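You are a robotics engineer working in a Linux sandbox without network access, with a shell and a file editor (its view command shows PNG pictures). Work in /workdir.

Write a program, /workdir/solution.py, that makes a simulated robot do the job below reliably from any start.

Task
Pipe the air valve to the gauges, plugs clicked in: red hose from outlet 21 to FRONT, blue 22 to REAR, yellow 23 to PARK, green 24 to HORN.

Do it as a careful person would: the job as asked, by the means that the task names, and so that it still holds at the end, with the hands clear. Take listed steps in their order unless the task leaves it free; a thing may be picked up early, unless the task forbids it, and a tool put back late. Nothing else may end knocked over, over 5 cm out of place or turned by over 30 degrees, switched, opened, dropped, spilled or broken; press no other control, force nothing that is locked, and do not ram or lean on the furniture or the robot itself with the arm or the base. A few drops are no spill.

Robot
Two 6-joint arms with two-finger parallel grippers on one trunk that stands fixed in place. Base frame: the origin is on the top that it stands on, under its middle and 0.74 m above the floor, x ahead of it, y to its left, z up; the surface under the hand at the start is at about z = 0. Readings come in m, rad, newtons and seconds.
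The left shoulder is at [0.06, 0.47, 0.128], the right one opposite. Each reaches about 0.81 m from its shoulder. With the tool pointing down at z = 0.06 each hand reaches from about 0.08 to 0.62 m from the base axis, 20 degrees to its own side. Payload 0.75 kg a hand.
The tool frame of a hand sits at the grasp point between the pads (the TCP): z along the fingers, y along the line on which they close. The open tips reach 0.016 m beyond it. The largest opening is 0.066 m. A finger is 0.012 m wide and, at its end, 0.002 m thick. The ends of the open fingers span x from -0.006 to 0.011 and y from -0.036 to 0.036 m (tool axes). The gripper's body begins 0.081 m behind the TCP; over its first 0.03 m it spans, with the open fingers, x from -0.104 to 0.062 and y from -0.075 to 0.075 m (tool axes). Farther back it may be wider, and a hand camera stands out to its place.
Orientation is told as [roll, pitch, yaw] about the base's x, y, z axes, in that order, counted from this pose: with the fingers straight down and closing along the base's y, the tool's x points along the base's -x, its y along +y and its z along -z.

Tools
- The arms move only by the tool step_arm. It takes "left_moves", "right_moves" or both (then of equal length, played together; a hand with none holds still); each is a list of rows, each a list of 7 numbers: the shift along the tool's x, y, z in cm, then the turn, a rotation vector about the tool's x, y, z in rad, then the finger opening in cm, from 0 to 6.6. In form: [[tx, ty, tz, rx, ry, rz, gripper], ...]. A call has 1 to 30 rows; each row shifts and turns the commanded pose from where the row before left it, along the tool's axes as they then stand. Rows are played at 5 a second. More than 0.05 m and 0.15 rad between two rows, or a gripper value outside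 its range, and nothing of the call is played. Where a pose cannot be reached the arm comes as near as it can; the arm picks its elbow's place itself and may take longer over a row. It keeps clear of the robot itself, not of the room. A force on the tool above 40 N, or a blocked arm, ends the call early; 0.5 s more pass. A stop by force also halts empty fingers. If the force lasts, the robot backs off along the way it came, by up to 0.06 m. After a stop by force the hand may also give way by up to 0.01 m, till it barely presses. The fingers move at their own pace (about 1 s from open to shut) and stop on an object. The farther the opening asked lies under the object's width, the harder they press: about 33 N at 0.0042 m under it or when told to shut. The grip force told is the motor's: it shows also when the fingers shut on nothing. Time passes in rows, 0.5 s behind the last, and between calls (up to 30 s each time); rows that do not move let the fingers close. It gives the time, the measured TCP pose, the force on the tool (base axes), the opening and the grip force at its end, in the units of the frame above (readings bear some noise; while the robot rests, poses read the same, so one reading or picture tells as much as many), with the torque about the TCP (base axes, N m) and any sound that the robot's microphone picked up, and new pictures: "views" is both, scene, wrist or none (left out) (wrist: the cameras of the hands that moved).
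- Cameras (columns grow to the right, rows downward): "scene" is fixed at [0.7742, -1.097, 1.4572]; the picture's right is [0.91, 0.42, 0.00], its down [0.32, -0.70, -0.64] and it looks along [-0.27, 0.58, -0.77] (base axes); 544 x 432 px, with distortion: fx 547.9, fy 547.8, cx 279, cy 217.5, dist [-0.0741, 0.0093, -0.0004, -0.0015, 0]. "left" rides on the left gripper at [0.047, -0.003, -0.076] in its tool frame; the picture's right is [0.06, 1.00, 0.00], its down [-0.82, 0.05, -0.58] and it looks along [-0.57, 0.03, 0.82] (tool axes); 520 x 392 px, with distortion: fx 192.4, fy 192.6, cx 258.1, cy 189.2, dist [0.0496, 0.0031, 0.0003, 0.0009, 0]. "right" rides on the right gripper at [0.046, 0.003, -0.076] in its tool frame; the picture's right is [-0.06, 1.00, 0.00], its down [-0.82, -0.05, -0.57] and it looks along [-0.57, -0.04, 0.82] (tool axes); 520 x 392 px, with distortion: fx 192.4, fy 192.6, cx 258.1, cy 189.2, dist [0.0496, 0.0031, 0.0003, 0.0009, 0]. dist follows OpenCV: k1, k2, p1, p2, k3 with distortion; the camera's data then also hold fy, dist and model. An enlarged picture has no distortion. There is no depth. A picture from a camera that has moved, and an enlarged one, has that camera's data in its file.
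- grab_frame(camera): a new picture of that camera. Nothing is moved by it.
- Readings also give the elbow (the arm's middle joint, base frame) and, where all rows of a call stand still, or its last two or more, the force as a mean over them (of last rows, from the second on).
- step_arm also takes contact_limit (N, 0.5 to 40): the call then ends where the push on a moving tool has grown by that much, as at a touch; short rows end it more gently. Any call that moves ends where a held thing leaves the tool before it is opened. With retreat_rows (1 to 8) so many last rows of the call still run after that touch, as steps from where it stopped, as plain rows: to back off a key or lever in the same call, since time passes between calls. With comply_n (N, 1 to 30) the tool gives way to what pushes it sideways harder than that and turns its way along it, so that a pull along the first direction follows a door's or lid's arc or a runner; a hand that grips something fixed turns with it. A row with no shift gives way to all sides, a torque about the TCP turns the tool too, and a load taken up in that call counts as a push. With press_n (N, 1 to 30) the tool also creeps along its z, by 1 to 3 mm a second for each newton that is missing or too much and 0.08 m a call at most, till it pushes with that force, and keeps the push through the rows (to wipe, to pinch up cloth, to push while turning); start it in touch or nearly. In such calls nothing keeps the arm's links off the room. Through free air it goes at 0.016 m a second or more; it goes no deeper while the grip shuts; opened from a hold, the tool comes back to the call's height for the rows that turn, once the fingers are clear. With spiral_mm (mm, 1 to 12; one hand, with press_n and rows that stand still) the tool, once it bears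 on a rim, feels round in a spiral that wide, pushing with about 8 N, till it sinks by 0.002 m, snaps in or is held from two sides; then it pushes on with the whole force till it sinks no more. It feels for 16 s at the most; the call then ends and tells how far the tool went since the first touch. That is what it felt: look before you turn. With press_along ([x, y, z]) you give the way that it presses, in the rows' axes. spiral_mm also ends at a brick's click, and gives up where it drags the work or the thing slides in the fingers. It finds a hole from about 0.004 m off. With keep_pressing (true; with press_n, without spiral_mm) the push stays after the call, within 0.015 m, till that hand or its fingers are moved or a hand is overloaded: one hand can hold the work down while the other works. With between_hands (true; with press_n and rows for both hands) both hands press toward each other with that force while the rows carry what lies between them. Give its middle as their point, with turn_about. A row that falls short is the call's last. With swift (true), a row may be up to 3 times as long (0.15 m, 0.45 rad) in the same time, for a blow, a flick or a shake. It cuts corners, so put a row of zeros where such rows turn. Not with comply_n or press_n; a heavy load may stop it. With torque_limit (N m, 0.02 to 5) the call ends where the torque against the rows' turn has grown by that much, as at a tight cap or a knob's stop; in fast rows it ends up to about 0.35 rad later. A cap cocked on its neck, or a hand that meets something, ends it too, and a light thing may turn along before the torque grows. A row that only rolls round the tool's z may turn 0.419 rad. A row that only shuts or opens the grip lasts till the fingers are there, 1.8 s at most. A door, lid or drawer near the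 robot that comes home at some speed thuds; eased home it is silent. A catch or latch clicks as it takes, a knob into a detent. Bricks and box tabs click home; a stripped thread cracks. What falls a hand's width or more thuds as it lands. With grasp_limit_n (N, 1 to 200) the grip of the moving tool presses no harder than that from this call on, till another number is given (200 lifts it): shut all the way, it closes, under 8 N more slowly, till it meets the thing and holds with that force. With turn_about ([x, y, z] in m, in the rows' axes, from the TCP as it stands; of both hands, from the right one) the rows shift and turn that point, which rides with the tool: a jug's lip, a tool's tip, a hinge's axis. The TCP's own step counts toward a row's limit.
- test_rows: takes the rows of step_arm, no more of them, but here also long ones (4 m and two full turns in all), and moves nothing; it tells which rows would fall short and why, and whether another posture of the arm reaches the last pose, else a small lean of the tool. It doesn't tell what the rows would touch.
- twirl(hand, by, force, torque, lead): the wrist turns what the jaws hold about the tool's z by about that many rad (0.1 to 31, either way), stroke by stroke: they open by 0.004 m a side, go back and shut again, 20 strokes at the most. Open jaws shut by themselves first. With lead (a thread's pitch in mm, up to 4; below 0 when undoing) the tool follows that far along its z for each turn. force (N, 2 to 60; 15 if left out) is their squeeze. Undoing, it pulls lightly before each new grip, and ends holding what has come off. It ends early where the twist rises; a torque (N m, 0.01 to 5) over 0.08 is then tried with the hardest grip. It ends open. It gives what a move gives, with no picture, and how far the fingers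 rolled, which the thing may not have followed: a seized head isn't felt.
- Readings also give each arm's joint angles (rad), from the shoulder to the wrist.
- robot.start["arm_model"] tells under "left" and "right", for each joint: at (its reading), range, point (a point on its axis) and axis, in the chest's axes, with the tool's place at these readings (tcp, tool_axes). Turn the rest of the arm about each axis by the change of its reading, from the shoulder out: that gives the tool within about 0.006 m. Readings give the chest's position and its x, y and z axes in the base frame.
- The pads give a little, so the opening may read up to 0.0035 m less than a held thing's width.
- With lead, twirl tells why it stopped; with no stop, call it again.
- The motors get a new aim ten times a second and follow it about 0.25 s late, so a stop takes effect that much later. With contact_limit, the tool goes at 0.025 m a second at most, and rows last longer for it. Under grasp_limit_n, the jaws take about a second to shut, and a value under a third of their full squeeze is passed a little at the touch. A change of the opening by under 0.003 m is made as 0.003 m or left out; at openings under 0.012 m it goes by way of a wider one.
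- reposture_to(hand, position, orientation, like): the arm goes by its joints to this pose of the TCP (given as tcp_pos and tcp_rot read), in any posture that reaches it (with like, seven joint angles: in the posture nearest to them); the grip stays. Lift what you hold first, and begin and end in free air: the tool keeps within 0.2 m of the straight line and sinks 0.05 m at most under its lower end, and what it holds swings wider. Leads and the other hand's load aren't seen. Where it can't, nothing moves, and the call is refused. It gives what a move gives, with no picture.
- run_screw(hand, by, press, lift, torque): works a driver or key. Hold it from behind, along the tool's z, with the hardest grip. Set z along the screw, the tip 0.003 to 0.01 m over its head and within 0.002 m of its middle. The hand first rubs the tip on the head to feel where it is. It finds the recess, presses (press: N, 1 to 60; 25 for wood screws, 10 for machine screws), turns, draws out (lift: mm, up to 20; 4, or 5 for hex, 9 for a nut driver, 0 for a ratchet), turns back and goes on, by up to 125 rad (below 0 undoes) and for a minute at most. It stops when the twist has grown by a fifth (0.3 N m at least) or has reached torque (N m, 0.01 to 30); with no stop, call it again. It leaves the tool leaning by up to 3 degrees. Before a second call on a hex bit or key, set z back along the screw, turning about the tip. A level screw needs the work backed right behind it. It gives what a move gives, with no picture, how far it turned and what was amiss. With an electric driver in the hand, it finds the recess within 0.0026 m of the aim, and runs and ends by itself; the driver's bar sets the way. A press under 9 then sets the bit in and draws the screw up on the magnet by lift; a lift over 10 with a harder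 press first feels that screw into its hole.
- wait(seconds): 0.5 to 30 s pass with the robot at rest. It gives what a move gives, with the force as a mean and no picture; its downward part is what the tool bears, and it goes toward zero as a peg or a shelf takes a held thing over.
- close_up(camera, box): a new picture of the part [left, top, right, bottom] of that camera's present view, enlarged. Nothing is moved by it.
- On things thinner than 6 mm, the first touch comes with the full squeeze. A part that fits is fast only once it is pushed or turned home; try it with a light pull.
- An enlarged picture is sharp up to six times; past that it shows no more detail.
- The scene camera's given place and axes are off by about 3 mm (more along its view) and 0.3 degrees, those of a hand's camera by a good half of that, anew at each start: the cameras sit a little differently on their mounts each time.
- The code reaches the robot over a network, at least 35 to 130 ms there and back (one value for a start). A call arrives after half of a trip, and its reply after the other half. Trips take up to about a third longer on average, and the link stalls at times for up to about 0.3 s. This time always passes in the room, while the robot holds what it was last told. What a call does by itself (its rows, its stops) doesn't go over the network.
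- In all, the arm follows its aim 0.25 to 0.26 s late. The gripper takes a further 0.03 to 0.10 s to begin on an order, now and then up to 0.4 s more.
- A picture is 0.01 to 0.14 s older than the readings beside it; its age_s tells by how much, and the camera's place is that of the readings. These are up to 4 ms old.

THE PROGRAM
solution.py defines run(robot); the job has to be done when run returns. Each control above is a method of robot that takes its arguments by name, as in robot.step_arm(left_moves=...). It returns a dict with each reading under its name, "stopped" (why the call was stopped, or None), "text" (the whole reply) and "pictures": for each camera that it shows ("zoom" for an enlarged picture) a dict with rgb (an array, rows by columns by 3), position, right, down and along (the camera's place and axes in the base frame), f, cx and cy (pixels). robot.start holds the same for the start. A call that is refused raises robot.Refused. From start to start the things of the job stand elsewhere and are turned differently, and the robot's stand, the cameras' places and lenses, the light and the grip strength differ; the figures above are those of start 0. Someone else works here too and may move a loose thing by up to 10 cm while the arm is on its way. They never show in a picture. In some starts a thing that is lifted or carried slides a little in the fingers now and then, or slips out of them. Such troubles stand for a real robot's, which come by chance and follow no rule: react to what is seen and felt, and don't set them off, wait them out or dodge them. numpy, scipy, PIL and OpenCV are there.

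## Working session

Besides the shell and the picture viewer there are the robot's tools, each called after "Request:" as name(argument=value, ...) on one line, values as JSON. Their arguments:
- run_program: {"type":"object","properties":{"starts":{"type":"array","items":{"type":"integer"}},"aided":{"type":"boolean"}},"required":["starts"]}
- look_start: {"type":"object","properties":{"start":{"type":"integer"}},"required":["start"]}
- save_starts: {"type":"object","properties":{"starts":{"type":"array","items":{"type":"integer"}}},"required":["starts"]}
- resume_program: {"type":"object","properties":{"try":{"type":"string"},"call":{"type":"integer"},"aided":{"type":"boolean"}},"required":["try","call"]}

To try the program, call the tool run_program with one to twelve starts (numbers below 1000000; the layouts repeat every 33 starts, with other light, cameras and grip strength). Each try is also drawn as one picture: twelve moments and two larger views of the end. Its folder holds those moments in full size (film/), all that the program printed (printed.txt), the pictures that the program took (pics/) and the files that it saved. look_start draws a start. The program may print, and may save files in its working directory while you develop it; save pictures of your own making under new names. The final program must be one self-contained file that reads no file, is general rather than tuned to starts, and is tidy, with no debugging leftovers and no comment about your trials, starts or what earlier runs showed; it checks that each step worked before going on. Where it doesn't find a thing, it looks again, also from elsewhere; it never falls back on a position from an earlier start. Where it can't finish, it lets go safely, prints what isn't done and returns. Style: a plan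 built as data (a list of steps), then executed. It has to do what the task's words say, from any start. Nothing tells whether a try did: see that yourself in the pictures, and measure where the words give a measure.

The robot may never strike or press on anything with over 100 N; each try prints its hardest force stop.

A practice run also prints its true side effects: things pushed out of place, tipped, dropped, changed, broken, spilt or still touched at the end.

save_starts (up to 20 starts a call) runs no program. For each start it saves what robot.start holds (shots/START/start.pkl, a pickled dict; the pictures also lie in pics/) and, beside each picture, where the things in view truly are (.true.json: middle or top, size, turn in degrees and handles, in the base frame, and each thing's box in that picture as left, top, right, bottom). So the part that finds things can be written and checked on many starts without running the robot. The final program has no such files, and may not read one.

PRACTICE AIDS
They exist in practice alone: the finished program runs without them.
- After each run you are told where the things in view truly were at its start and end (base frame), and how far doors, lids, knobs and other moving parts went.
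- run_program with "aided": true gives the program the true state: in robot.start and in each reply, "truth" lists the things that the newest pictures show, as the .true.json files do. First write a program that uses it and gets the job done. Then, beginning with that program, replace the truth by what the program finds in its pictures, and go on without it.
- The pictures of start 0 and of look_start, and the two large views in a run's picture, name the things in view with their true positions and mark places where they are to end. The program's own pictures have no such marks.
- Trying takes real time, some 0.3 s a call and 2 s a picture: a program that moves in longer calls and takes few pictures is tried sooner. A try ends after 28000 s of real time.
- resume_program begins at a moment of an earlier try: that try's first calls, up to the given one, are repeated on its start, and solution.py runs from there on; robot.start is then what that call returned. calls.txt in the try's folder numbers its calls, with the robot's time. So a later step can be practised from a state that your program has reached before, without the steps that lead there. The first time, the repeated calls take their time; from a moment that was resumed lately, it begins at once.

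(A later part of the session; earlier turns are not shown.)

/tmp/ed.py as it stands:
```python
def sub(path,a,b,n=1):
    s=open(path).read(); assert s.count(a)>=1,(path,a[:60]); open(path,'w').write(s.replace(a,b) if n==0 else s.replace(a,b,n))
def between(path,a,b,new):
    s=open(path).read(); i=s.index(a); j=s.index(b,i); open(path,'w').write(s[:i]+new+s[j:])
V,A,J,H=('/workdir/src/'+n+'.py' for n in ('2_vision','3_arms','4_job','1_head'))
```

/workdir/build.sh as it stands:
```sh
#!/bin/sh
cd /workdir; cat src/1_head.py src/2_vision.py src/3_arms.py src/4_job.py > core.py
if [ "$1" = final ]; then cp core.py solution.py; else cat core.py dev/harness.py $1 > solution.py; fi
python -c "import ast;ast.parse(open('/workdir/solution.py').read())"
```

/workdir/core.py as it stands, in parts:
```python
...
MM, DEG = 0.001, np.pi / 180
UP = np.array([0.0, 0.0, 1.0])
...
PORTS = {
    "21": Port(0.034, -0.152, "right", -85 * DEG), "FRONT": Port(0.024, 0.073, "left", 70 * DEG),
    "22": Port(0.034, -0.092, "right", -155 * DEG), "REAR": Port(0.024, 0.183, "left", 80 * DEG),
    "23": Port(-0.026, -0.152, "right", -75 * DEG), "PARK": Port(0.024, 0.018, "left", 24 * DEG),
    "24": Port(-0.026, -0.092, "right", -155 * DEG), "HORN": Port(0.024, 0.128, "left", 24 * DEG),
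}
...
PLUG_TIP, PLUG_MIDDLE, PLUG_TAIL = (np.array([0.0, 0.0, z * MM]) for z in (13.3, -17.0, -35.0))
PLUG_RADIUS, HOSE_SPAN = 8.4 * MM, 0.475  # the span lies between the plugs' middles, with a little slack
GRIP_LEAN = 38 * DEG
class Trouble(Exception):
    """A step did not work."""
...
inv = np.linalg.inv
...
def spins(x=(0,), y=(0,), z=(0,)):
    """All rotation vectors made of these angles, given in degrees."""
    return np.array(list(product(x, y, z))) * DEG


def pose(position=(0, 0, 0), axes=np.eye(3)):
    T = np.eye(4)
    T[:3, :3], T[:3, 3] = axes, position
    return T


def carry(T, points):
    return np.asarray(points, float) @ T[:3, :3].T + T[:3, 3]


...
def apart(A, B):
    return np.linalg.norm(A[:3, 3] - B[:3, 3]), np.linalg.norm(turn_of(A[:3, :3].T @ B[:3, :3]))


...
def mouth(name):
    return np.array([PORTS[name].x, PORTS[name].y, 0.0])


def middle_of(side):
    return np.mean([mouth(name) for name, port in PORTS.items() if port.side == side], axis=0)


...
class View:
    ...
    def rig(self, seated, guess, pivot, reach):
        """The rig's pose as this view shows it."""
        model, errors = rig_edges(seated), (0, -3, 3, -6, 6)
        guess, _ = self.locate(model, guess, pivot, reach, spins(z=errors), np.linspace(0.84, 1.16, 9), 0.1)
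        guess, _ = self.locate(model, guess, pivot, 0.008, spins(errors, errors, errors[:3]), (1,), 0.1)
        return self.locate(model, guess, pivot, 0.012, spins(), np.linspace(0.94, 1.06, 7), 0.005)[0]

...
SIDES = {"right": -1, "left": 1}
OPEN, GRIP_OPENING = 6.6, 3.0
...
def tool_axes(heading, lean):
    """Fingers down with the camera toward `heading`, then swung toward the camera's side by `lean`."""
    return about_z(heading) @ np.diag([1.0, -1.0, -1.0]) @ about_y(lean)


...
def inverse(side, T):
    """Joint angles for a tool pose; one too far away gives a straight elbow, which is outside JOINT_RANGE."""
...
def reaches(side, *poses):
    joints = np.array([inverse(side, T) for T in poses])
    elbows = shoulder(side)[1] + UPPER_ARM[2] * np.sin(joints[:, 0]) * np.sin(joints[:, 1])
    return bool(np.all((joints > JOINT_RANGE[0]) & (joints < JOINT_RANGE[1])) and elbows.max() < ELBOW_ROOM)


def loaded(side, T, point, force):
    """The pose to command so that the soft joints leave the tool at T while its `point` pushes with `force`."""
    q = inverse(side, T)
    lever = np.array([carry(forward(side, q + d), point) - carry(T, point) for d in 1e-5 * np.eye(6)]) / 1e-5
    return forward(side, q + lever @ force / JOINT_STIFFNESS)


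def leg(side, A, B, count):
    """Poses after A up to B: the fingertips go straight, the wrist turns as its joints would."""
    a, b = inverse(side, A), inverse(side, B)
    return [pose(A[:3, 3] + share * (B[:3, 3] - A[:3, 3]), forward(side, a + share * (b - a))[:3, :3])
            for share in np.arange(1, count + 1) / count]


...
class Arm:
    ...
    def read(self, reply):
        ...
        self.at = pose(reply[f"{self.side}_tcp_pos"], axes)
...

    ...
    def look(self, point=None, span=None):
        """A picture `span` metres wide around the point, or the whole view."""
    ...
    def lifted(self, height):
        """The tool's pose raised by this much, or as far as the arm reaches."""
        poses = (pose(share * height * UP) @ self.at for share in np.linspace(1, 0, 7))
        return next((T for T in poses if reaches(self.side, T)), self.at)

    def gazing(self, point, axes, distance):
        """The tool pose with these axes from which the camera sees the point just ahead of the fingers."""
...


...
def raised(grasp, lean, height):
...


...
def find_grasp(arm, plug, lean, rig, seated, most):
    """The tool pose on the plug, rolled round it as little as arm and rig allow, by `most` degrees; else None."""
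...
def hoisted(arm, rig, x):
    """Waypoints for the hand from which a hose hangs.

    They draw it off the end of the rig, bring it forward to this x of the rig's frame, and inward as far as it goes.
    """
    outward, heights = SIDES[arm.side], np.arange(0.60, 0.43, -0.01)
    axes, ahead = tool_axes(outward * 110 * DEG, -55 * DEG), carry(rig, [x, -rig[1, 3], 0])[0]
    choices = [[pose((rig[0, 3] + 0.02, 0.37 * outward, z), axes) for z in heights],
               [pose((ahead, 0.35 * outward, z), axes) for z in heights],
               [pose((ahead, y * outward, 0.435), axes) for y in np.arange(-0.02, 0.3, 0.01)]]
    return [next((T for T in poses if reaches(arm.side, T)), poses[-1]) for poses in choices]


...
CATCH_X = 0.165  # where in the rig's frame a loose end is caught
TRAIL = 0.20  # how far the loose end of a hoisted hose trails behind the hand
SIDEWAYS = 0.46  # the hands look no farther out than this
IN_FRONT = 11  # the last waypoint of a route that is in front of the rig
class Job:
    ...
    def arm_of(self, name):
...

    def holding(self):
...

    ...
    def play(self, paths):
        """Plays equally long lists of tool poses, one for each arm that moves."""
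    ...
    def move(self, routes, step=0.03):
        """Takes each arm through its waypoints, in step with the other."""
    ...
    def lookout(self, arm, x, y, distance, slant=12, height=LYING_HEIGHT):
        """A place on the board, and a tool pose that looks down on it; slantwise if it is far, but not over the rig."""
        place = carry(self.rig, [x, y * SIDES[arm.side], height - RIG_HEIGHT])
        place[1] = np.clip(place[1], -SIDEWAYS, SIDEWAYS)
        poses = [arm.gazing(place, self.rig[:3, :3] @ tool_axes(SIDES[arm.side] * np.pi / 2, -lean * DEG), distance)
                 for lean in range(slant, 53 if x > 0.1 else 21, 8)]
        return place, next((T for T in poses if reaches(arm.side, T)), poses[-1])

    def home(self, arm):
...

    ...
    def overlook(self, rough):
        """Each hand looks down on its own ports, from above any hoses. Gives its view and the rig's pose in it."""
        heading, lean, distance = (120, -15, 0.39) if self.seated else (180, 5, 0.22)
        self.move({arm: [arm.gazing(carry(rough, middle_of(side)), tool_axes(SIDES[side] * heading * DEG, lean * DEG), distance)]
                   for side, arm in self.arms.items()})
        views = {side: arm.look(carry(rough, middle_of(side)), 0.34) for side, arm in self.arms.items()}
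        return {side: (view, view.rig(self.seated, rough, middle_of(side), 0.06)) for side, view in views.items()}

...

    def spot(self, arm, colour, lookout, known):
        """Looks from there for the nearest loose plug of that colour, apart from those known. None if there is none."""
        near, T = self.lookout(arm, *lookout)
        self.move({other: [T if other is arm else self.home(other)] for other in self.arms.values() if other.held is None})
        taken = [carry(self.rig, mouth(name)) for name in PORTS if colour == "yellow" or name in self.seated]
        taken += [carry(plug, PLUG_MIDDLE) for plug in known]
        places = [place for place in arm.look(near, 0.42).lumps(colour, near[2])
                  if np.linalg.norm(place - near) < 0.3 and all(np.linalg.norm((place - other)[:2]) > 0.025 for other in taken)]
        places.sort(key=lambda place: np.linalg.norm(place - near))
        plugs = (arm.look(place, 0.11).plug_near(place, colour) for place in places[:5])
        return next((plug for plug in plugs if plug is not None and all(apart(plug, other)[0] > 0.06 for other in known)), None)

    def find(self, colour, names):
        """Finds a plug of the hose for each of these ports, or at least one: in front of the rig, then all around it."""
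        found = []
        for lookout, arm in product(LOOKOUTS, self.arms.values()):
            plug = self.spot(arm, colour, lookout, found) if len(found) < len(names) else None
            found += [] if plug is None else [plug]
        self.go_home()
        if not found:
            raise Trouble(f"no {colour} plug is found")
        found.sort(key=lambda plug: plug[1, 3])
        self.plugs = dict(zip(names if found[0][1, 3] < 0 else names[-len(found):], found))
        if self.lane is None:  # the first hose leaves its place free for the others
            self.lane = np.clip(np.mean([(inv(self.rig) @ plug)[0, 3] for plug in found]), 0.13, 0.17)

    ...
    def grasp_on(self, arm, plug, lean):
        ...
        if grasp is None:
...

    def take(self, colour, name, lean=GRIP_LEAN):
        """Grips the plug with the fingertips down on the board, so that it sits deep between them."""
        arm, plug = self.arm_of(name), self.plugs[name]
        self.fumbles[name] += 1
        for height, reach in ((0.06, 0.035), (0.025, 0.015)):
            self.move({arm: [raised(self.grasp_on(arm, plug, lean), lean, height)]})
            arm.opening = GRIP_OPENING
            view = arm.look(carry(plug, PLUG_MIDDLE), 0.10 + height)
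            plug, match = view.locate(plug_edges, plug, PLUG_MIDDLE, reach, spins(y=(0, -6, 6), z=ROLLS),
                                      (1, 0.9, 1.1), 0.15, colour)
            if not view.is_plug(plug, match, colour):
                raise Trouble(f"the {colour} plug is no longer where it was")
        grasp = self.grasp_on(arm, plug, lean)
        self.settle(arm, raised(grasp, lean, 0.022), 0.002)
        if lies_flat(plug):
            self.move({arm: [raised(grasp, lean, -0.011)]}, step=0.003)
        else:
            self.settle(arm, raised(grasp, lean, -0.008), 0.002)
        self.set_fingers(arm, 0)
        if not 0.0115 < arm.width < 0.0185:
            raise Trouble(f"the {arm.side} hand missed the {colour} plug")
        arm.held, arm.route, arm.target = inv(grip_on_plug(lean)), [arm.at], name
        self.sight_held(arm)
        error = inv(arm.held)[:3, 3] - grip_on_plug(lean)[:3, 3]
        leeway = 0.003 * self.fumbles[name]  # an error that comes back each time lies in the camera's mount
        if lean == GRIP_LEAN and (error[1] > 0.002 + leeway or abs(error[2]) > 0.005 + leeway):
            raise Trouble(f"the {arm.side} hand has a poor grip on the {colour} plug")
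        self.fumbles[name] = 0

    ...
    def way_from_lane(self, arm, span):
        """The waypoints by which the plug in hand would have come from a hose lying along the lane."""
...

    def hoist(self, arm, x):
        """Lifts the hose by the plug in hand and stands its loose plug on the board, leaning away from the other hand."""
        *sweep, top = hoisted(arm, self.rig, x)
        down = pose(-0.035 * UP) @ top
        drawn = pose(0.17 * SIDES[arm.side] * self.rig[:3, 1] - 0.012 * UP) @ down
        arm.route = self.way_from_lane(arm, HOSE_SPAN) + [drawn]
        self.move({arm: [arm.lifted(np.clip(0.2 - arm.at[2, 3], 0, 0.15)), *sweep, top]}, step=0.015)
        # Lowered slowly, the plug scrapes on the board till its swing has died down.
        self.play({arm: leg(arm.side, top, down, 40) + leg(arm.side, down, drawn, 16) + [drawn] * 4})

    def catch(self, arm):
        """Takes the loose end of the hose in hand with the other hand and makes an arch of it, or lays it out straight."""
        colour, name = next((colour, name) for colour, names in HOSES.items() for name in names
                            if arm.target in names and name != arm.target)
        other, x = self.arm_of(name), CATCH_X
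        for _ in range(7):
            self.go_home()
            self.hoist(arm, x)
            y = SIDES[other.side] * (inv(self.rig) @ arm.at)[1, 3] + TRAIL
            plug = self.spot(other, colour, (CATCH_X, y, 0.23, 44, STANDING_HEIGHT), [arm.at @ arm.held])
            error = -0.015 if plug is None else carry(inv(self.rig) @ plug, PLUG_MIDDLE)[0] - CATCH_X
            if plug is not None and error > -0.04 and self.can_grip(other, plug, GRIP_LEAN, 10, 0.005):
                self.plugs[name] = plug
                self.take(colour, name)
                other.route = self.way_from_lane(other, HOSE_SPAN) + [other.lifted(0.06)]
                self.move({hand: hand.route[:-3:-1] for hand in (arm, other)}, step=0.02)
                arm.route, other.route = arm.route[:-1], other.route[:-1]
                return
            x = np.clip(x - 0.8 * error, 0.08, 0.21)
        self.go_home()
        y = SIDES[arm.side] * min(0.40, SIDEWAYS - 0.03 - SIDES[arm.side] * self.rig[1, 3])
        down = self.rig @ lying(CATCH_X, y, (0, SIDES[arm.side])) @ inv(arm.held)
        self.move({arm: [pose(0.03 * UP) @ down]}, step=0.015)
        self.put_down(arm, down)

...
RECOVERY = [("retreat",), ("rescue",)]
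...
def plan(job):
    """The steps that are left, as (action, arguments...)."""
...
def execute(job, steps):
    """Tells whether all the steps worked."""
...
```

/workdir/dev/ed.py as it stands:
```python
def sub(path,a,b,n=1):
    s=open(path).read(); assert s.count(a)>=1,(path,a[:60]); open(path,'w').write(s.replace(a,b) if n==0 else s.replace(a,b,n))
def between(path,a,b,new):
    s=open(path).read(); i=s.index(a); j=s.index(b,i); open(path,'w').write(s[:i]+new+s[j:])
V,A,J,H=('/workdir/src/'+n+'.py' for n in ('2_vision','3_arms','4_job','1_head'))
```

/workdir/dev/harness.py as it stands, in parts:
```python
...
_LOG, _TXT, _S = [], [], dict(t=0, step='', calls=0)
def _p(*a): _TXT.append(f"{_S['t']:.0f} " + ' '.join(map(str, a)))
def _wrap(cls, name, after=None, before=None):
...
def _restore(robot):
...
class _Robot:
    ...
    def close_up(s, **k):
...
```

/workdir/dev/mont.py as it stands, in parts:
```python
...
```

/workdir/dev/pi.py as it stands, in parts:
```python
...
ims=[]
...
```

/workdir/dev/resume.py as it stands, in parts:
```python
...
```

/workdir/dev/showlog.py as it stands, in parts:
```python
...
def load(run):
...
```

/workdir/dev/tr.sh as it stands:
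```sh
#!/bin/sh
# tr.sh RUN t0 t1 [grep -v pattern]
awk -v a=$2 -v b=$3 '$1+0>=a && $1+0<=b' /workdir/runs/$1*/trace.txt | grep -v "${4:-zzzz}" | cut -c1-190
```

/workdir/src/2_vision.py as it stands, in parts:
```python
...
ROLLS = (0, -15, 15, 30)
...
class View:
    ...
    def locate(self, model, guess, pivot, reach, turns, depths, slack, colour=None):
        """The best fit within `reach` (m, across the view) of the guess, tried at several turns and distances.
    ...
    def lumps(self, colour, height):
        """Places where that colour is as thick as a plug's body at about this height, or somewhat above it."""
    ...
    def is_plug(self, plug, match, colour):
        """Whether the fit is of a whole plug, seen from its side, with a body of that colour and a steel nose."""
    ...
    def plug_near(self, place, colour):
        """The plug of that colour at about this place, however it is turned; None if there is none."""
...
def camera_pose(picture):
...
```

```bash
cd /workdir/dev; python - <<'E'
from ed import *
between(J, '''    def spot(self, arm, colour, lookout, known):''', '''    def find(self''', '''    def search(self, arm, colour, near, radius, known):
        """The loose plug of that colour nearest to this place, apart from those known or held. None if there is none."""
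        known = known + [hand.at @ hand.held for hand in self.holding()]
        taken = [carry(self.rig, mouth(name)) for name in PORTS if colour == "yellow" or name in self.seated]
        taken += [carry(plug, PLUG_MIDDLE) for plug in known]
        places = [place for place in arm.look(near, 0.42).lumps(colour, near[2])
                  if np.linalg.norm(place - near) < radius and all(np.hypot(*(place - other)[:2]) > 0.025 for other in taken)]
        places.sort(key=lambda place: np.linalg.norm(place - near))
        plugs = (arm.look(place, 0.11).plug_near(place, colour) for place in places[:5])
        return next((plug for plug in plugs if plug is not None and all(apart(plug, other)[0] > 0.06 for other in known)), None)

    def spot(self, arm, colour, lookout, known):
        """Goes to that lookout and searches from there."""
        near, T = self.lookout(arm, *lookout)
        self.move({other: [T if other is arm else self.home(other)] for other in self.arms.values() if other.held is None})
        return self.search(arm, colour, near, 0.3, known)

''')
between(J, '''    def take(self, colour, name, lean=GRIP_LEAN):''', '''        grasp = self.grasp_on(arm, plug, lean)
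        self.settle''', '''    def close_in(self, arm, colour, plug, lean):
        """Brings the fingers just above the plug, following it if it is not where it was. Gives its pose."""
        far, near = 0.06, 0.025
        height = far
        for _ in range(6):
            self.move({arm: [raised(self.grasp_on(arm, plug, lean), lean, height)]})
            place = carry(plug, PLUG_MIDDLE)
            view = arm.look(place, 0.10 + height)
            plug, match = view.locate(plug_edges, plug, PLUG_MIDDLE, 0.6 * height, spins(y=(0, -6, 6), z=ROLLS),
                                      (1, 0.9, 1.1), 0.15, colour)
            if not view.is_plug(plug, match, colour):
                plug, height = self.search(arm, colour, place, 0.13, []), far
                if plug is None:
                    break
            elif height == far:
                height, arm.opening = near, GRIP_OPENING
            else:
                return plug
        raise Trouble(f"the {colour} plug is no longer where it was")

    def take(self, colour, name, lean=GRIP_LEAN):
        """Grips the plug with the fingertips down on the board, so that it sits deep between them."""
        arm = self.arm_of(name)
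        self.fumbles[name] += 1
        plug = self.close_in(arm, colour, self.plugs[name], lean)
''')
sub(J, '''    def hoist(self, arm, x):
        """Lifts the hose by the plug in hand and stands its loose plug on the board, leaning away from the other hand."""''',
'''    def hoist(self, arm, x, draw):
        """Lifts the hose by the plug in hand, stands its loose plug on the board and draws outward to lean that over."""''')
sub(J, "drawn = pose(0.17 * SIDES", "drawn = pose(draw * SIDES")
sub(J, '''        other, x = self.arm_of(name), CATCH_X
''', '''        other, x, draw = self.arm_of(name), CATCH_X, 0.16
''')
sub(J, "self.hoist(arm, x)", "self.hoist(arm, x, draw)")
sub(J, "[1, 3] + TRAIL\n", "[1, 3] + draw + 0.03\n")
sub(J, "STANDING_HEIGHT), [arm.at @ arm.held])", "STANDING_HEIGHT), [])")
sub(J, '''            x = np.clip(x - 0.8 * error, 0.08, 0.21)
''', '''            if plug is not None and abs(error) < 0.04:  # the steeper it stands, the easier it is to reach
                draw = max(0.10, draw - 0.03)
            x = np.clip(x - 0.8 * error, 0.08, 0.21)
''')
sub(J, '''TRAIL = 0.20  # how far the loose end of a hoisted hose trails behind the hand
''', '')
# one helper for "the first pose in reach"
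sub(A, '''def loaded(side''', '''def first_in_reach(side, poses):
    """The first of these poses that the arm reaches, else the last."""
    return next((T for T in poses if reaches(side, T)), poses[-1])


def loaded(side''')
sub(A, '''        poses = (pose(share * height * UP) @ self.at for share in np.linspace(1, 0, 7))
        return next((T for T in poses if reaches(self.side, T)), self.at)''', '''        return first_in_reach(self.side, [pose(share * height * UP) @ self.at for share in np.linspace(1, 0, 7)])''')
sub(J, "    return [next((T for T in poses if reaches(arm.side, T)), poses[-1]) for poses in choices]", "    return [first_in_reach(arm.side, poses) for poses in choices]")
sub(J, "        return place, next((T for T in poses if reaches(arm.side, T)), poses[-1])", "        return place, first_in_reach(arm.side, poses)")
between(J, '''        heading, lean, distance = (120, -15''', '''        views = {side''', '''        heading, leans, distance = (120, (-15, -7, 0), 0.39) if self.seated else (180, (5,), 0.22)
        poses = {arm: [arm.gazing(carry(rough, middle_of(side)), tool_axes(SIDES[side] * heading * DEG, lean * DEG), distance)
                       for lean in leans] for side, arm in self.arms.items()}
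        self.move({arm: [first_in_reach(arm.side, poses[arm])] for arm in poses})
''')
E
cd ..; cat > dev/f4.py <<'E'
def _run(R):
    job = _restore(R); arm, other = job.arms['left'], job.arms['right']
    done = execute(job, [('take', 'yellow', '23')])
    if done:
        other.route = job.way_from_lane(other, HOSE_SPAN) + [other.lifted(0.06)]
        job.move({hand: hand.route[:-3:-1] for hand in (arm, other)}, step=0.02)
        arm.route, other.route = arm.route[:-1], other.route[:-1]
        done = execute(job, plan(job))
    for _ in range(5):
        done = done or execute(job, RECOVERY) and execute(job, plan(job))
E
python dev/resume.py 049_start337 240 dev/f4.py
```

```text
take yellow 23 {'22', 'FRONT', '21', 'REAR'}
```

Request:
resume_program(try="049_start337", call=240, aided=true)

```text
start 337: the program ran to its end; ended at 1564 s after 366 calls; force stops 0; side effects: air yellow hose a on the floor; air yellow hose b on the floor; picture: runs/052_start337/film.png
truly, at the start (base frame, m): red air hose middle [0.408, 0.01, 0.016]; red hose plug middle [0.42, -0.243, 0.019], turned -87.0 degrees; red hose plug middle [0.398, 0.263, 0.019], turned -86.0 degrees; blue air hose middle [0.488, 0.013, 0.016]; blue hose plug middle [0.5, -0.24, 0.019], turned -86.0 degrees; blue hose plug middle [0.478, 0.267, 0.019], turned -86.0 degrees; yellow air hose middle [0.371, -0.056, 0.016]; yellow hose plug middle [0.383, -0.309, 0.019], turned -87.0 degrees; yellow hose plug middle [0.361, 0.198, 0.019], turned -86.0 degrees; green air hose middle [0.451, -0.052, 0.016]; green hose plug middle [0.462, -0.306, 0.019], turned -87.0 degrees; green hose plug middle [0.441, 0.201, 0.019], turned -86.0 degrees; air valve test rig middle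 [0.264, -0.028, 0.058], turned 92.0 degrees; air valve job board middle [0.352, -0.024, 0.006], turned 92.0 degrees
truly, at the end (base frame, m): red air hose middle [0.295, -0.065, 0.195]; red hose plug middle [0.302, -0.177, 0.07], turned 126.0 degrees; red hose plug middle [0.283, 0.047, 0.07], turned 96.0 degrees; blue air hose middle [0.286, 0.019, 0.189]; blue hose plug middle [0.3, -0.117, 0.07], turned 59.0 degrees; blue hose plug middle [0.278, 0.157, 0.07], turned 112.0 degrees; yellow air hose middle [0.617, 0.118, -0.735]; yellow hose plug middle [0.58, 0.272, -0.731], turned 95.0 degrees; green air hose middle [0.465, -0.054, 0.016]; green hose plug middle [0.461, -0.307, 0.019], turned -87.0 degrees; green hose plug middle [0.495, 0.197, 0.019], turned -101.0 degrees; air valve job board middle [0.352, -0.025, 0.006], turned 92.0 degrees; air valve test rig middle [0.264, -0.029, 0.058], turned 92.0 degrees
571s [take yellow 23] Step take did not work: the right hand cannot grip the plug where it lies.
673s [take yellow 23] Step rescue did not work: the right hand missed the yellow plug.
832s [take yellow 23] Step rescue did not work: the right hand has a poor grip on the yellow plug.
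929s [take yellow 23] Step rescue did not work: the right hand missed the yellow plug.
1515s [find yellow ['23', 'PARK']] Step pick_up did not work: no yellow plug is found.
1564s [find yellow ['23', 'PARK']] Step pick_up did not work: no yellow plug is found.
seated 4 real 2533
```

```bash
cd /workdir; dev/tr.sh 052_start337 570 1200 "moved" | sed -E "s/ +/ /g" | cut -c1-120 | grep "STEP [tcl]\|TROUBLE\|!!\|settled\|held\|STEP find" | head -50; python dev/pi.py 6 0.52 "052_start337:570:935:l['tag'].startswith('take')" 
```

```text
571 TROUBLE the right hand cannot grip the plug where it lies
580 STEP catch left call 247
643 STEP take yellow 23 call 263
659 settled [-0.2 -0.2 0.1] 0.2
661 !! call 270 ['right hand out of reach, approached as far as the arm can: row 6 (row 6: the arm is stretched; short b
671 settled [-1.7 -0.4 6.8] 0.4
673 TROUBLE the right hand missed the yellow plug
676 STEP catch left call 277
810 STEP take yellow 23 call 309
823 settled [-0.7 1.1 1. ] 0.7
831 settled [0.8 0.3 1.8] 0.3
832 held [19.6 -0.7 22.3] 81.2 off [-0.5 11.1 3.4] w 0.0132 TRUE z 0.031 tilt 45
832 TROUBLE the right hand has a poor grip on the yellow plug
838 STEP catch left call 323
902 STEP take yellow 23 call 339
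913 settled [-0.8 -0.9 1.1] 0.3
928 settled [ 0.2 1.2 13.5] 1.1
929 TROUBLE the right hand missed the yellow plug
933 STEP catch left call 352
981 !! call 363 ['left hand out of reach, approached as far as the arm can: row 25 (row 25: the arm is stretched; short 
1183 STEP find yellow ['23', 'PARK'] call 413
11
```

View /workdir/view/a.png

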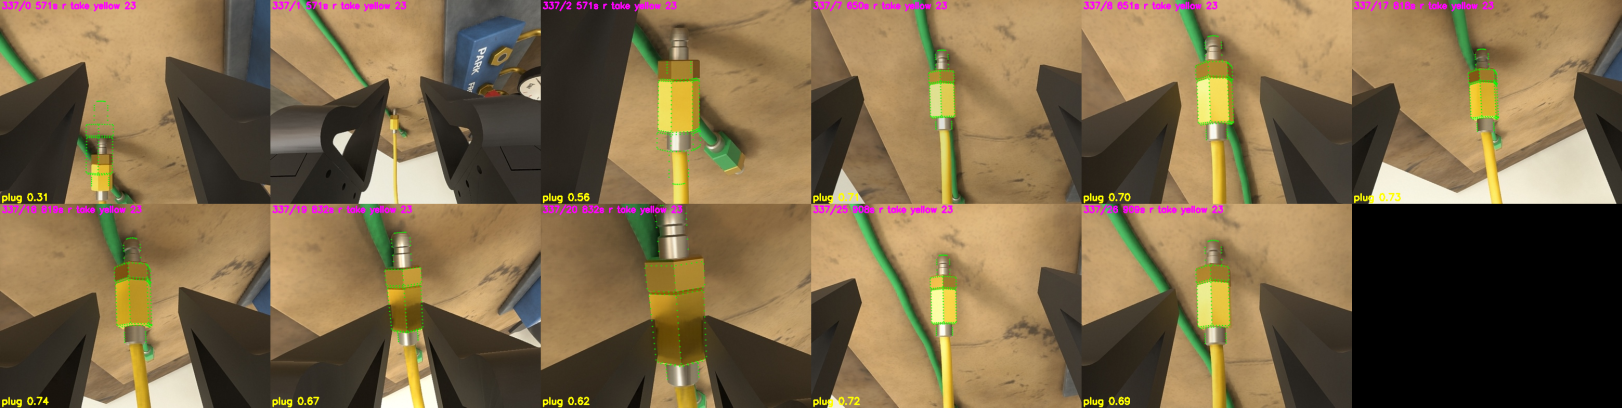

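```bash
cd /workdir; cat > dev/watch.py <<'E'
def _show(job, arm, tag):
    R = job.robot; keep = _S['step']; _S['step'] = tag
    sc = R.start['pictures']['scene']; c = carry(inv(camera_pose(sc)), arm.at[:3, 3] + [0, 0, 0.06]); c = c[:2] / c[2] * sc['f'] + [sc['cx'], sc['cy']]
    x, y = np.clip(c - [70, 55], 0, [544 - 140, 432 - 111]); R.close_up(camera='scene', box=[int(x), int(y), int(x) + 140, int(y) + 111])
    arm.look(carry(arm.at, [-0.02, 0, 0.0]), 0.22)
    P = [t for t in _S.get('truth') or [] if t['name'].endswith('hose plug')]
    t = min(P, key=lambda t: np.linalg.norm(np.array(t['centre']) - arm.at[:3, 3]))
    _p('WATCH', tag, 'pic', len(_LOG) - 2, 'w', arm.width, 'in tool', carry(inv(arm.at), t['centre']) * 1000, 'tcp', arm.at[:3, 3] * 1000, t['centre'], t.get('tilt'), 'F', arm.force, 'q', inverse(arm.side, arm.at).round(2).tolist())
    _S['step'] = keep
def _standing(job): return _S['step'].startswith('take') and len(job.holding()) == 1 and job.holding()[0].at[2, 3] > 0.3
_wrap(Job, 'close_in', lambda r, job, arm, *a: _standing(job) and (_p('WATCH seen', carry(r, [0, 0, -0.0107]) * 1000, r[:3, 2].round(2).tolist()), _show(job, arm, 'seen')))
_wrap(Job, 'settle', lambda r, job, arm, *a: _standing(job) and _show(job, arm, 'settled'))
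_wrap(Job, 'set_fingers', lambda r, job, arm, o: o == 0 and _standing(job) and _show(job, arm, 'shut'))
E
cat dev/watch.py dev/f4.py > /tmp/f5.py; cat >> /tmp/f5.py <<'E'
def _cap(job, *a, **k):
    if _S["t"] > 960: raise RuntimeError('time cap')
_wrap(Job, 'move', before=_cap)
E
python dev/resume.py 049_start337 240 /tmp/f5.py
```

```text
take yellow 23 {'REAR', 'FRONT', '22', '21'}
```

Request:
resume_program(try="049_start337", call=240, aided=true)

```text
start 337: the program ran to its end; ended at 966 s after 115 calls; force stops 0; side effects: air yellow hose a is still touched; picture: runs/053_start337/film.png
truly, at the start (base frame, m): red air hose middle [0.408, 0.01, 0.016]; red hose plug middle [0.42, -0.243, 0.019], turned -87.0 degrees; red hose plug middle [0.398, 0.263, 0.019], turned -86.0 degrees; blue air hose middle [0.488, 0.013, 0.016]; blue hose plug middle [0.5, -0.24, 0.019], turned -86.0 degrees; blue hose plug middle [0.478, 0.267, 0.019], turned -86.0 degrees; yellow air hose middle [0.371, -0.056, 0.016]; yellow hose plug middle [0.383, -0.309, 0.019], turned -87.0 degrees; yellow hose plug middle [0.361, 0.198, 0.019], turned -86.0 degrees; green air hose middle [0.451, -0.052, 0.016]; green hose plug middle [0.462, -0.306, 0.019], turned -87.0 degrees; green hose plug middle [0.441, 0.201, 0.019], turned -86.0 degrees; air valve test rig middle [0.264, -0.028, 0.058], turned 92.0 degrees; air valve job board middle [0.352, -0.024, 0.006], turned 92.0 degrees
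truly, at the end (base frame, m): red air hose middle [0.295, -0.065, 0.195]; red hose plug middle [0.302, -0.177, 0.07], turned 127.0 degrees; red hose plug middle [0.283, 0.047, 0.07], turned 97.0 degrees; blue air hose middle [0.287, 0.02, 0.189]; blue hose plug middle [0.3, -0.117, 0.07], turned 59.0 degrees; blue hose plug middle [0.278, 0.157, 0.07], turned 112.0 degrees; yellow air hose middle [0.444, -0.018, 0.24]; yellow hose plug middle [0.416, -0.103, 0.37], turned -144.0 degrees; yellow hose plug middle [0.423, 0.04, 0.025], turned -109.0 degrees; green air hose middle [0.453, -0.051, 0.016]; green hose plug middle [0.462, -0.305, 0.019], turned -86.0 degrees; green hose plug middle [0.439, 0.202, 0.019], turned -85.0 degrees; air valve job board middle [0.352, -0.025, 0.006], turned 92.0 degrees; air valve test rig middle [0.264, -0.029, 0.058], turned 92.0 degrees
571s [take yellow 23] Step take did not work: the right hand cannot grip the plug where it lies.
652s [take yellow 23] Step rescue did not work: the right hand cannot grip the plug where it lies.
756s [bring ] Step bring did not work: the plug slipped out of the left hand.
EXC RuntimeError('time cap')
seated 4 real 1043
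```

```bash
cd /workdir; cat > dev/hung.py <<'E'
# hung.py RUN colour : best fit of each catch/take close-up
import sys, pickle, numpy as np, cv2
exec(open('/workdir/core.py').read())
np.set_printoptions(precision=2, suppress=True, linewidth=200)
for run in sys.argv[1:]:
  L=pickle.load(open(f'/workdir/runs/{run}/log.pkl','rb')); st=pickle.load(open(f'/workdir/runs/{run}/state.pkl','rb')); ks=[k for k in st if k!='pictures']; rig=st[max(ks)]['rig']; print(run,'rig',rig[:3,3])
  for i,l in enumerate(L):
    if not l['tag'].startswith('catch') or not l['fits']: continue
    f=max(l['fits'],key=lambda f:f[2]); T,q=f[1],f[2]; loc=inv(rig)@T
    if q<0.55: continue
    print(f" {i} {l['t']:.0f}s {l['cam'][0]} q {q:.2f} at",(carry(loc,PLUG_MIDDLE)*1000).astype(int),loc[:3,2],'grip',*[int(find_grasp(type('a',(),dict(side=l['cam'])),pose(s)@T,GRIP_LEAN,rig,set(),10) is not None) for s in 0.005*np.array([[1,-SIDES[l['cam']],0],[-1,0,0]])])
E
python dev/hung.py 052_start337 053_start337; grep "WATCH\|held\|settled" runs/053_start337/trace.txt | sed -E "s/ +/ /g" | cut -c1-200; python dev/pi.py 4 0.7 "053_start337:700:760:l['tag'] in ('seen','settled','shut')"
```

```text
052_start337 rig [ 0.26 -0.03  0.06]
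 4 611s r q 0.70 at [255 143 -20] [-0.01 -0.53 -0.85] grip 0 0
 6 643s r q 0.76 at [180  35 -13] [ 0.02 -0.64 -0.77] grip 1 1
 10 707s r q 0.69 at [255 143 -21] [ 0.01 -0.48 -0.88] grip 0 0
 12 741s r q 0.75 at [183  69 -15] [-0.05 -0.59 -0.8 ] grip 0 0
 14 774s r q 0.76 at [141  35 -18] [-0.23 -0.66 -0.72] grip 0 1
 16 810s r q 0.64 at [194  22 -12] [-0.38 -0.22 -0.9 ] grip 1 1
 22 869s r q 0.70 at [260 105 -21] [ 0.04 -0.54 -0.84] grip 0 0
 24 902s r q 0.77 at [155  36 -16] [-0.14 -0.64 -0.76] grip 1 1
 28 963s r q 0.73 at [227 104 -15] [-0.2  -0.64 -0.74] grip 0 0
 30 996s r q 0.73 at [195  29 -15] [-0.09 -0.71 -0.7 ] grip 0 0
 32 1030s r q 0.74 at [178  31 -16] [-0.16 -0.66 -0.74] grip 0 0
 34 1063s r q 0.70 at [172  38 -14] [-0.28 -0.65 -0.71] grip 0 0
 36 1097s r q 0.76 at [175  50 -16] [-0.24 -0.63 -0.74] grip 0 0
 38 1132s r q 0.76 at [155  42 -17] [-0.4  -0.54 -0.74] grip 0 0
 40 1166s r q 0.70 at [137  30 -18] [-0.49 -0.51 -0.71] grip 0 1
053_start337 rig [ 0.26 -0.03  0.06]
 4 611s r q 0.68 at [254 122 -20] [ 0.01 -0.49 -0.87] grip 0 0
 6 645s r q 0.76 at [181  60 -15] [-0.02 -0.57 -0.82] grip 1 1
 9 686s r q 0.75 at [224  93 -13] [-0.12 -0.59 -0.8 ] grip 0 0
 11 720s r q 0.73 at [196  20  -4] [-0.14  0.   -0.99] grip 1 1
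 25 790s l q 0.69 at [168 -74 -54] [-0.78  0.44 -0.45] grip 0 0
 27 825s l q 0.74 at [178   0 -49] [-0.62  0.63 -0.47] grip 0 0
 29 861s l q 0.71 at [167  49 -48] [-0.63  0.55 -0.55] grip 0 1
 31 898s l q 0.72 at [166  40 -48] [-0.63  0.62 -0.47] grip 0 0
 33 932s l q 0.73 at [162  52 -49] [-0.63  0.65 -0.41] grip 0 0
729 WATCH seen [462.5 -0.2 46. ] [-0.14, -0.08, -0.99]
729 WATCH seen pic 14 w 0.03 in tool [-3.2 -3. 45.4] tcp [465. -35.6 70.3] [0.462, 0.0, 0.042] 10 F [-3.1 -1.2 -0.3] q [0.59, 0.71, 1.24, 0.94, 1.02, -1.43]
733 settled [-0.6 -0.2 0.2] 0.3
733 WATCH settled pic 16 w 0.03 in tool [-3.4 -0.6 35.8] tcp [466.2 -28.6 63.3] [0.462, 0.0, 0.042] 10 F [1.4 0.6 0.1] q [0.6, 0.74, 1.21, 0.94, 1.02, -1.42]
748 settled [ 0.3 -0.3 0.9] 0.2
748 WATCH settled pic 18 w 0.03 in tool [15.6 0.4 13.2] tcp [465.2 0.9 62.1] [0.462, 0.0, 0.042] 10 F [1.2 0.3 0. ] q [0.64, 0.8, 1.1, 0.91, 1.01, -1.34]
750 WATCH shut pic 20 w 0.0132 in tool [16.6 0.9 12.6] tcp [464.7 1. 62.4] [0.461, -0.001, 0.042] 13 F [ 0.7 0.2 -0.3] q [0.64, 0.8, 1.1, 0.91, 1.01, -1.34]
750 held [23.2 -0.7 14.3] 59.2 off [-0.2 -7.6 -1. ] w 0.0132 TRUE z 0.042 tilt 13
756 !! call 306 stopped in row 7 (left hand): the held thing left the tool; the commanded pose is now the measured one ['heard: thud']
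 self.move({other: [T if other is arm else self.home(other)] for other in self.arms.values() if other.held is None})
8
```

View /workdir/view/a.png

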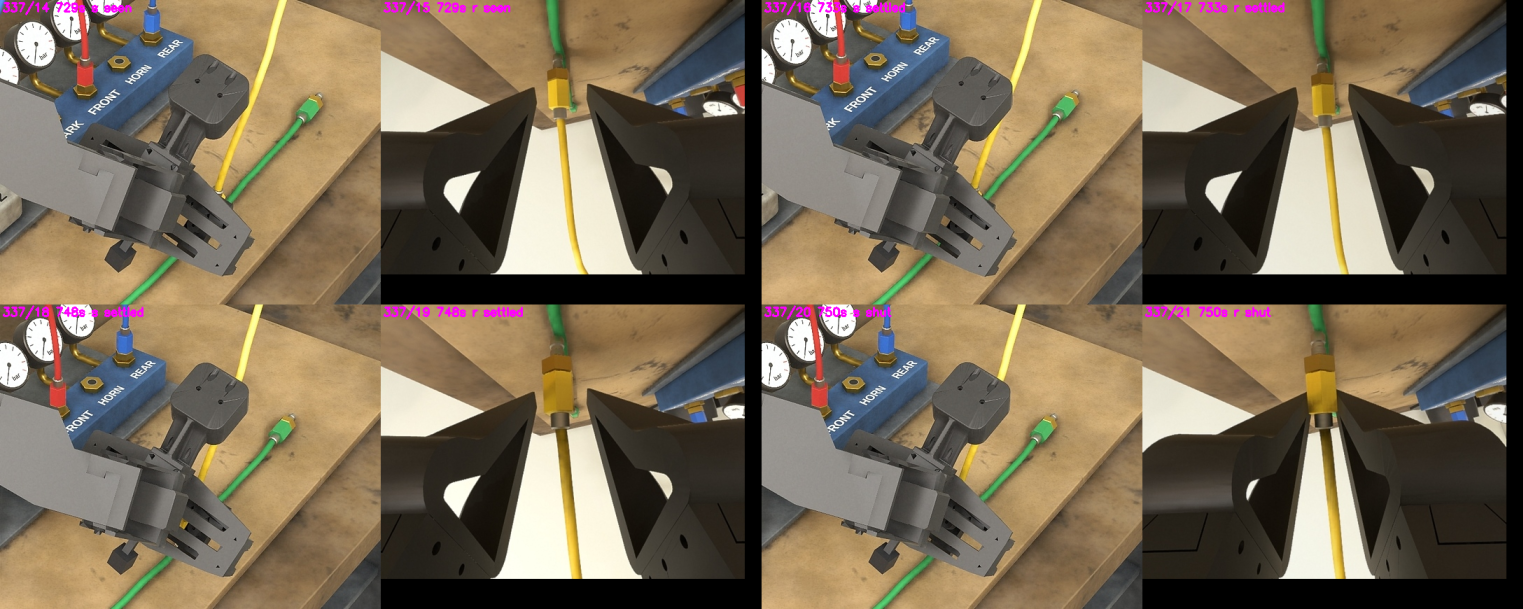

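```bash
cd /workdir; cat > dev/hung2.py <<'E'
import sys, pickle, numpy as np, cv2, glob, re
exec(open('/workdir/core.py').read())
np.set_printoptions(precision=2, suppress=True, linewidth=200)
for d in sorted(glob.glob('/workdir/runs/'+sys.argv[1])):
  try: L=pickle.load(open(d+'/log.pkl','rb')); st=pickle.load(open(d+'/state.pkl','rb'))
  except Exception: continue
  ks=[k for k in st if k!='pictures']; rig=st[max(ks)]['rig']; out=[]; last=None
  for i,l in enumerate(L):
    if not l['tag'].startswith('catch') or not l['fits']: continue
    f=max(l['fits'],key=lambda f:f[2]); T,q=f[1],f[2]; loc=inv(rig)@T
    if q<0.6 or l['t']==last: continue
    last=l['t']; s=SIDES[l['cam']]; m=carry(T,PLUG_MIDDLE); n=T[:3,2]
    ok=all(find_grasp(type('a',(),dict(side=l['cam'])),pose(sh)@T,GRIP_LEAN,rig,set(),10) is not None for sh in 0.005*np.array([[1,-s,0],[-1,0,0]]))
    out.append(f"{l['cam'][0]}({carry(loc,PLUG_MIDDLE)[0]*1000:.0f},{m[1]*s*1000:.0f}|{np.degrees(np.arctan2(n[1]*s,-n[2])):.0f},{np.degrees(np.arcsin(n[0])):.0f}){'+' if ok else ''}")
  if out: print(d.split('/')[-1].replace('_start','/'),f'x{rig[0,3]:.2f}',*out)
E
python dev/hung2.py '04[4-9]_*'
```

```text
044/10 x0.23 l(188,59|40,-0)+ r(200,-105|142,19) r(168,-91|-45,-17)
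044/19 x0.28 l(196,-14|27,-5)+ l(174,-13|23,-9)+ l(145,-20|26,-17)+ r(39,-21|-28,31)
044/27 x0.27 r(264,-82|21,9) r(170,-1|26,-5)+ r(225,-38|30,2) r(169,18|28,0)+ r(263,-79|20,9) r(247,-35|19,17)+ l(160,-25|27,-6)+ l(184,-29|26,-2)+ l(189,-25|26,-1)+ l(183,-25|27,-3)+
044/4 x0.25 r(177,29|28,20)+ l(215,16|37,-11)+ r(79,72|39,2) r(166,19|48,9)+ r(163,38|33,36) r(96,67|48,6)+ r(199,29|42,15)+ r(173,22|40,14)+ r(132,59|44,22)+ r(176,34|42,11)+ r(209,12|41,24)+
045/102 x0.24 l(257,-64|23,-6) l(214,-69|27,-23) l(173,14|0,-3)+ l(255,-43|28,-8) l(183,67|2,-3)+ l(177,70|4,-3)+ l(246,-10|46,-12)
045/108 x0.20 l(259,41|4,-18)+
045/110 x0.23 l(213,61|38,-10)+
047/120 x0.23 l(227,61|37,-6)+
047/122 x0.25 r(231,-29|32,-20) r(200,27|39,-8)+
048/128 x0.27 r(155,19|38,-7)+
049/335 x0.27 l(200,-29|24,-10)+ r(182,1|29,-5)+
049/337 x0.26 r(259,-143|16,1) r(163,-19|36,-2)+ r(245,-80|26,-1) r(135,-22|36,-12)+ r(224,-70|40,-6) r(226,-46|43,7) r(181,-34|39,3)+ r(169,-47|43,-4) r(177,-43|38,-1) r(199,-9|5,0)+ r(231,-104|36,-13) r(177,-15|42,-8) r(209,-24|46,-0) r(220,-63|43,-3) r(136,-1|44,-11)+ r(258,-94|36,0) r(186,-7|46,2)+ r(248,-78|41,-4) r(271,-76|36,2) r(179,-7|45,-7) r(155,7|46,-7) r(180,-28|44,-13) r(167,-50|42,-18) r(180,-35|43,-13)
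049/340 x0.23 l(247,9|30,6)+
```

```bash
cd /workdir; cat > dev/f6.py <<'E'
def _see(job, arm, tag, colour):
    R = job.robot; _S['step'] = tag
    sc = R.start['pictures']['scene']; c = carry(inv(camera_pose(sc)), job.rig[:3, 3] + [0.15, 0.05, 0.22]); c = c[:2] / c[2] * sc['f'] + [sc['cx'], sc['cy']]
    x, y = np.clip(c - [140, 111], 0, [544 - 280, 432 - 222]); R.close_up(camera='scene', box=[int(x), int(y), int(x) + 280, int(y) + 222])
    P = [t for t in _S.get('truth') or [] if t['name'] == colour + ' hose plug' and t['centre'][2] < 0.25]
    print(tag, 'hand', (arm.at[:3, 3] * 1000).astype(int), [((np.array(t['centre']) * 1000).astype(int).tolist(), t.get('tilt'), [v for k, v in t.items() if k.startswith('turn')]) for t in P])
def _run(R):
    job = _restore(R); arm, other = job.arms['left'], job.arms['right']
    job.move({other: [other.lifted(0.06)]}); other.opening = OPEN
    job.move({other: [job.home(other), pose((0.2, -0.3, 0.3), tool_axes(-90 * DEG, 0))]})
    *sweep, top = hoisted(arm, job.rig, 0.11); out = SIDES[arm.side] * job.rig[:3, 1]
    job.move({arm: [*sweep, top]}, step=0.015); _see(job, arm, 'top', 'yellow')
    def go(dz, dy, n):
        T = pose(dz * UP + dy * out) @ top; job.play({arm: leg(arm.side, arm.aim, T, n) + [T] * 2}); _see(job, arm, f'{dz*1000:.0f},{dy*1000:.0f}', 'yellow')
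    for dz in (-0.012, -0.024, -0.035): go(dz, 0, 13)
    for dy in (0.04, 0.08, 0.12, 0.16): go(-0.035 - 0.012 * dy / 0.16, dy, 4)
    for dz in (-0.035, -0.023, -0.011, 0): go(dz, 0.16, 3)
E
python dev/resume.py 049_start337 240 dev/f6.py
```

```text
take yellow 23 {'REAR', 'FRONT', '21', '22'}
```

Request:
resume_program(try="049_start337", call=240, aided=true)

```text
start 337: the program ran to its end; ended at 612 s after 28 calls; force stops 0; side effects: air yellow hose b is still touched; picture: runs/054_start337/film.png
truly, at the start (base frame, m): red air hose middle [0.408, 0.01, 0.016]; red hose plug middle [0.42, -0.243, 0.019], turned -87.0 degrees; red hose plug middle [0.398, 0.263, 0.019], turned -86.0 degrees; blue air hose middle [0.488, 0.013, 0.016]; blue hose plug middle [0.5, -0.24, 0.019], turned -86.0 degrees; blue hose plug middle [0.478, 0.267, 0.019], turned -86.0 degrees; yellow air hose middle [0.371, -0.056, 0.016]; yellow hose plug middle [0.383, -0.309, 0.019], turned -87.0 degrees; yellow hose plug middle [0.361, 0.198, 0.019], turned -86.0 degrees; green air hose middle [0.451, -0.052, 0.016]; green hose plug middle [0.462, -0.306, 0.019], turned -87.0 degrees; green hose plug middle [0.441, 0.201, 0.019], turned -86.0 degrees; air valve test rig middle [0.264, -0.028, 0.058], turned 92.0 degrees; air valve job board middle [0.352, -0.024, 0.006], turned 92.0 degrees
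truly, at the end (base frame, m): red air hose middle [0.295, -0.065, 0.195]; red hose plug middle [0.302, -0.177, 0.07], turned 127.0 degrees; red hose plug middle [0.283, 0.047, 0.07], turned 98.0 degrees; blue air hose middle [0.287, 0.02, 0.189]; blue hose plug middle [0.3, -0.117, 0.07], turned 58.0 degrees; blue hose plug middle [0.278, 0.157, 0.07], turned 111.0 degrees; yellow air hose middle [0.427, 0.138, 0.297]; yellow hose plug middle [0.447, 0.124, 0.049], turned -118.0 degrees; yellow hose plug middle [0.362, 0.134, 0.427], turned 139.0 degrees; green air hose middle [0.453, -0.052, 0.016]; green hose plug middle [0.462, -0.305, 0.019], turned -87.0 degrees; green hose plug middle [0.442, 0.202, 0.019], turned -85.0 degrees; air valve test rig middle [0.264, -0.029, 0.058], turned 92.0 degrees; air valve job board middle [0.352, -0.025, 0.006], turned 92.0 degrees
top hand [375 -21 433] [([443, -8, 44], 3, [])]
-12,0 hand [379 -27 411] [([456, 1, 42], 10, [])]
-24,0 hand [378 -27 400] [([456, 1, 42], 10, [])]
-35,0 hand [378 -26 389] [([456, 1, 42], 11, [])]
-38,40 hand [371  11 387] [([456, 1, 42], 10, [])]
-41,80 hand [368  52 385] [([456, 1, 42], 10, [])]
-44,120 hand [368  93 385] [([456, 1, 42], 10, [])]
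-47,160 hand [364 133 381] [([456, 1, 42], 10, [])]
-35,160 hand [361 135 391] [([456, 1, 42], 10, [])]
-23,160 hand [360 136 408] [([456, 1, 42], 11, [])]
-11,160 hand [360 136 421] [([439, 123, 37], 5, [])]
0,160 hand [361 138 432] [([449, 109, 51], 8, [])]
seated 4 real 129
```

```bash
cd /workdir; python dev/showlog.py 4 0.8 "054_start337/:[0,1,3,5,7,9,10,11]"
```

```text
(no output)
```

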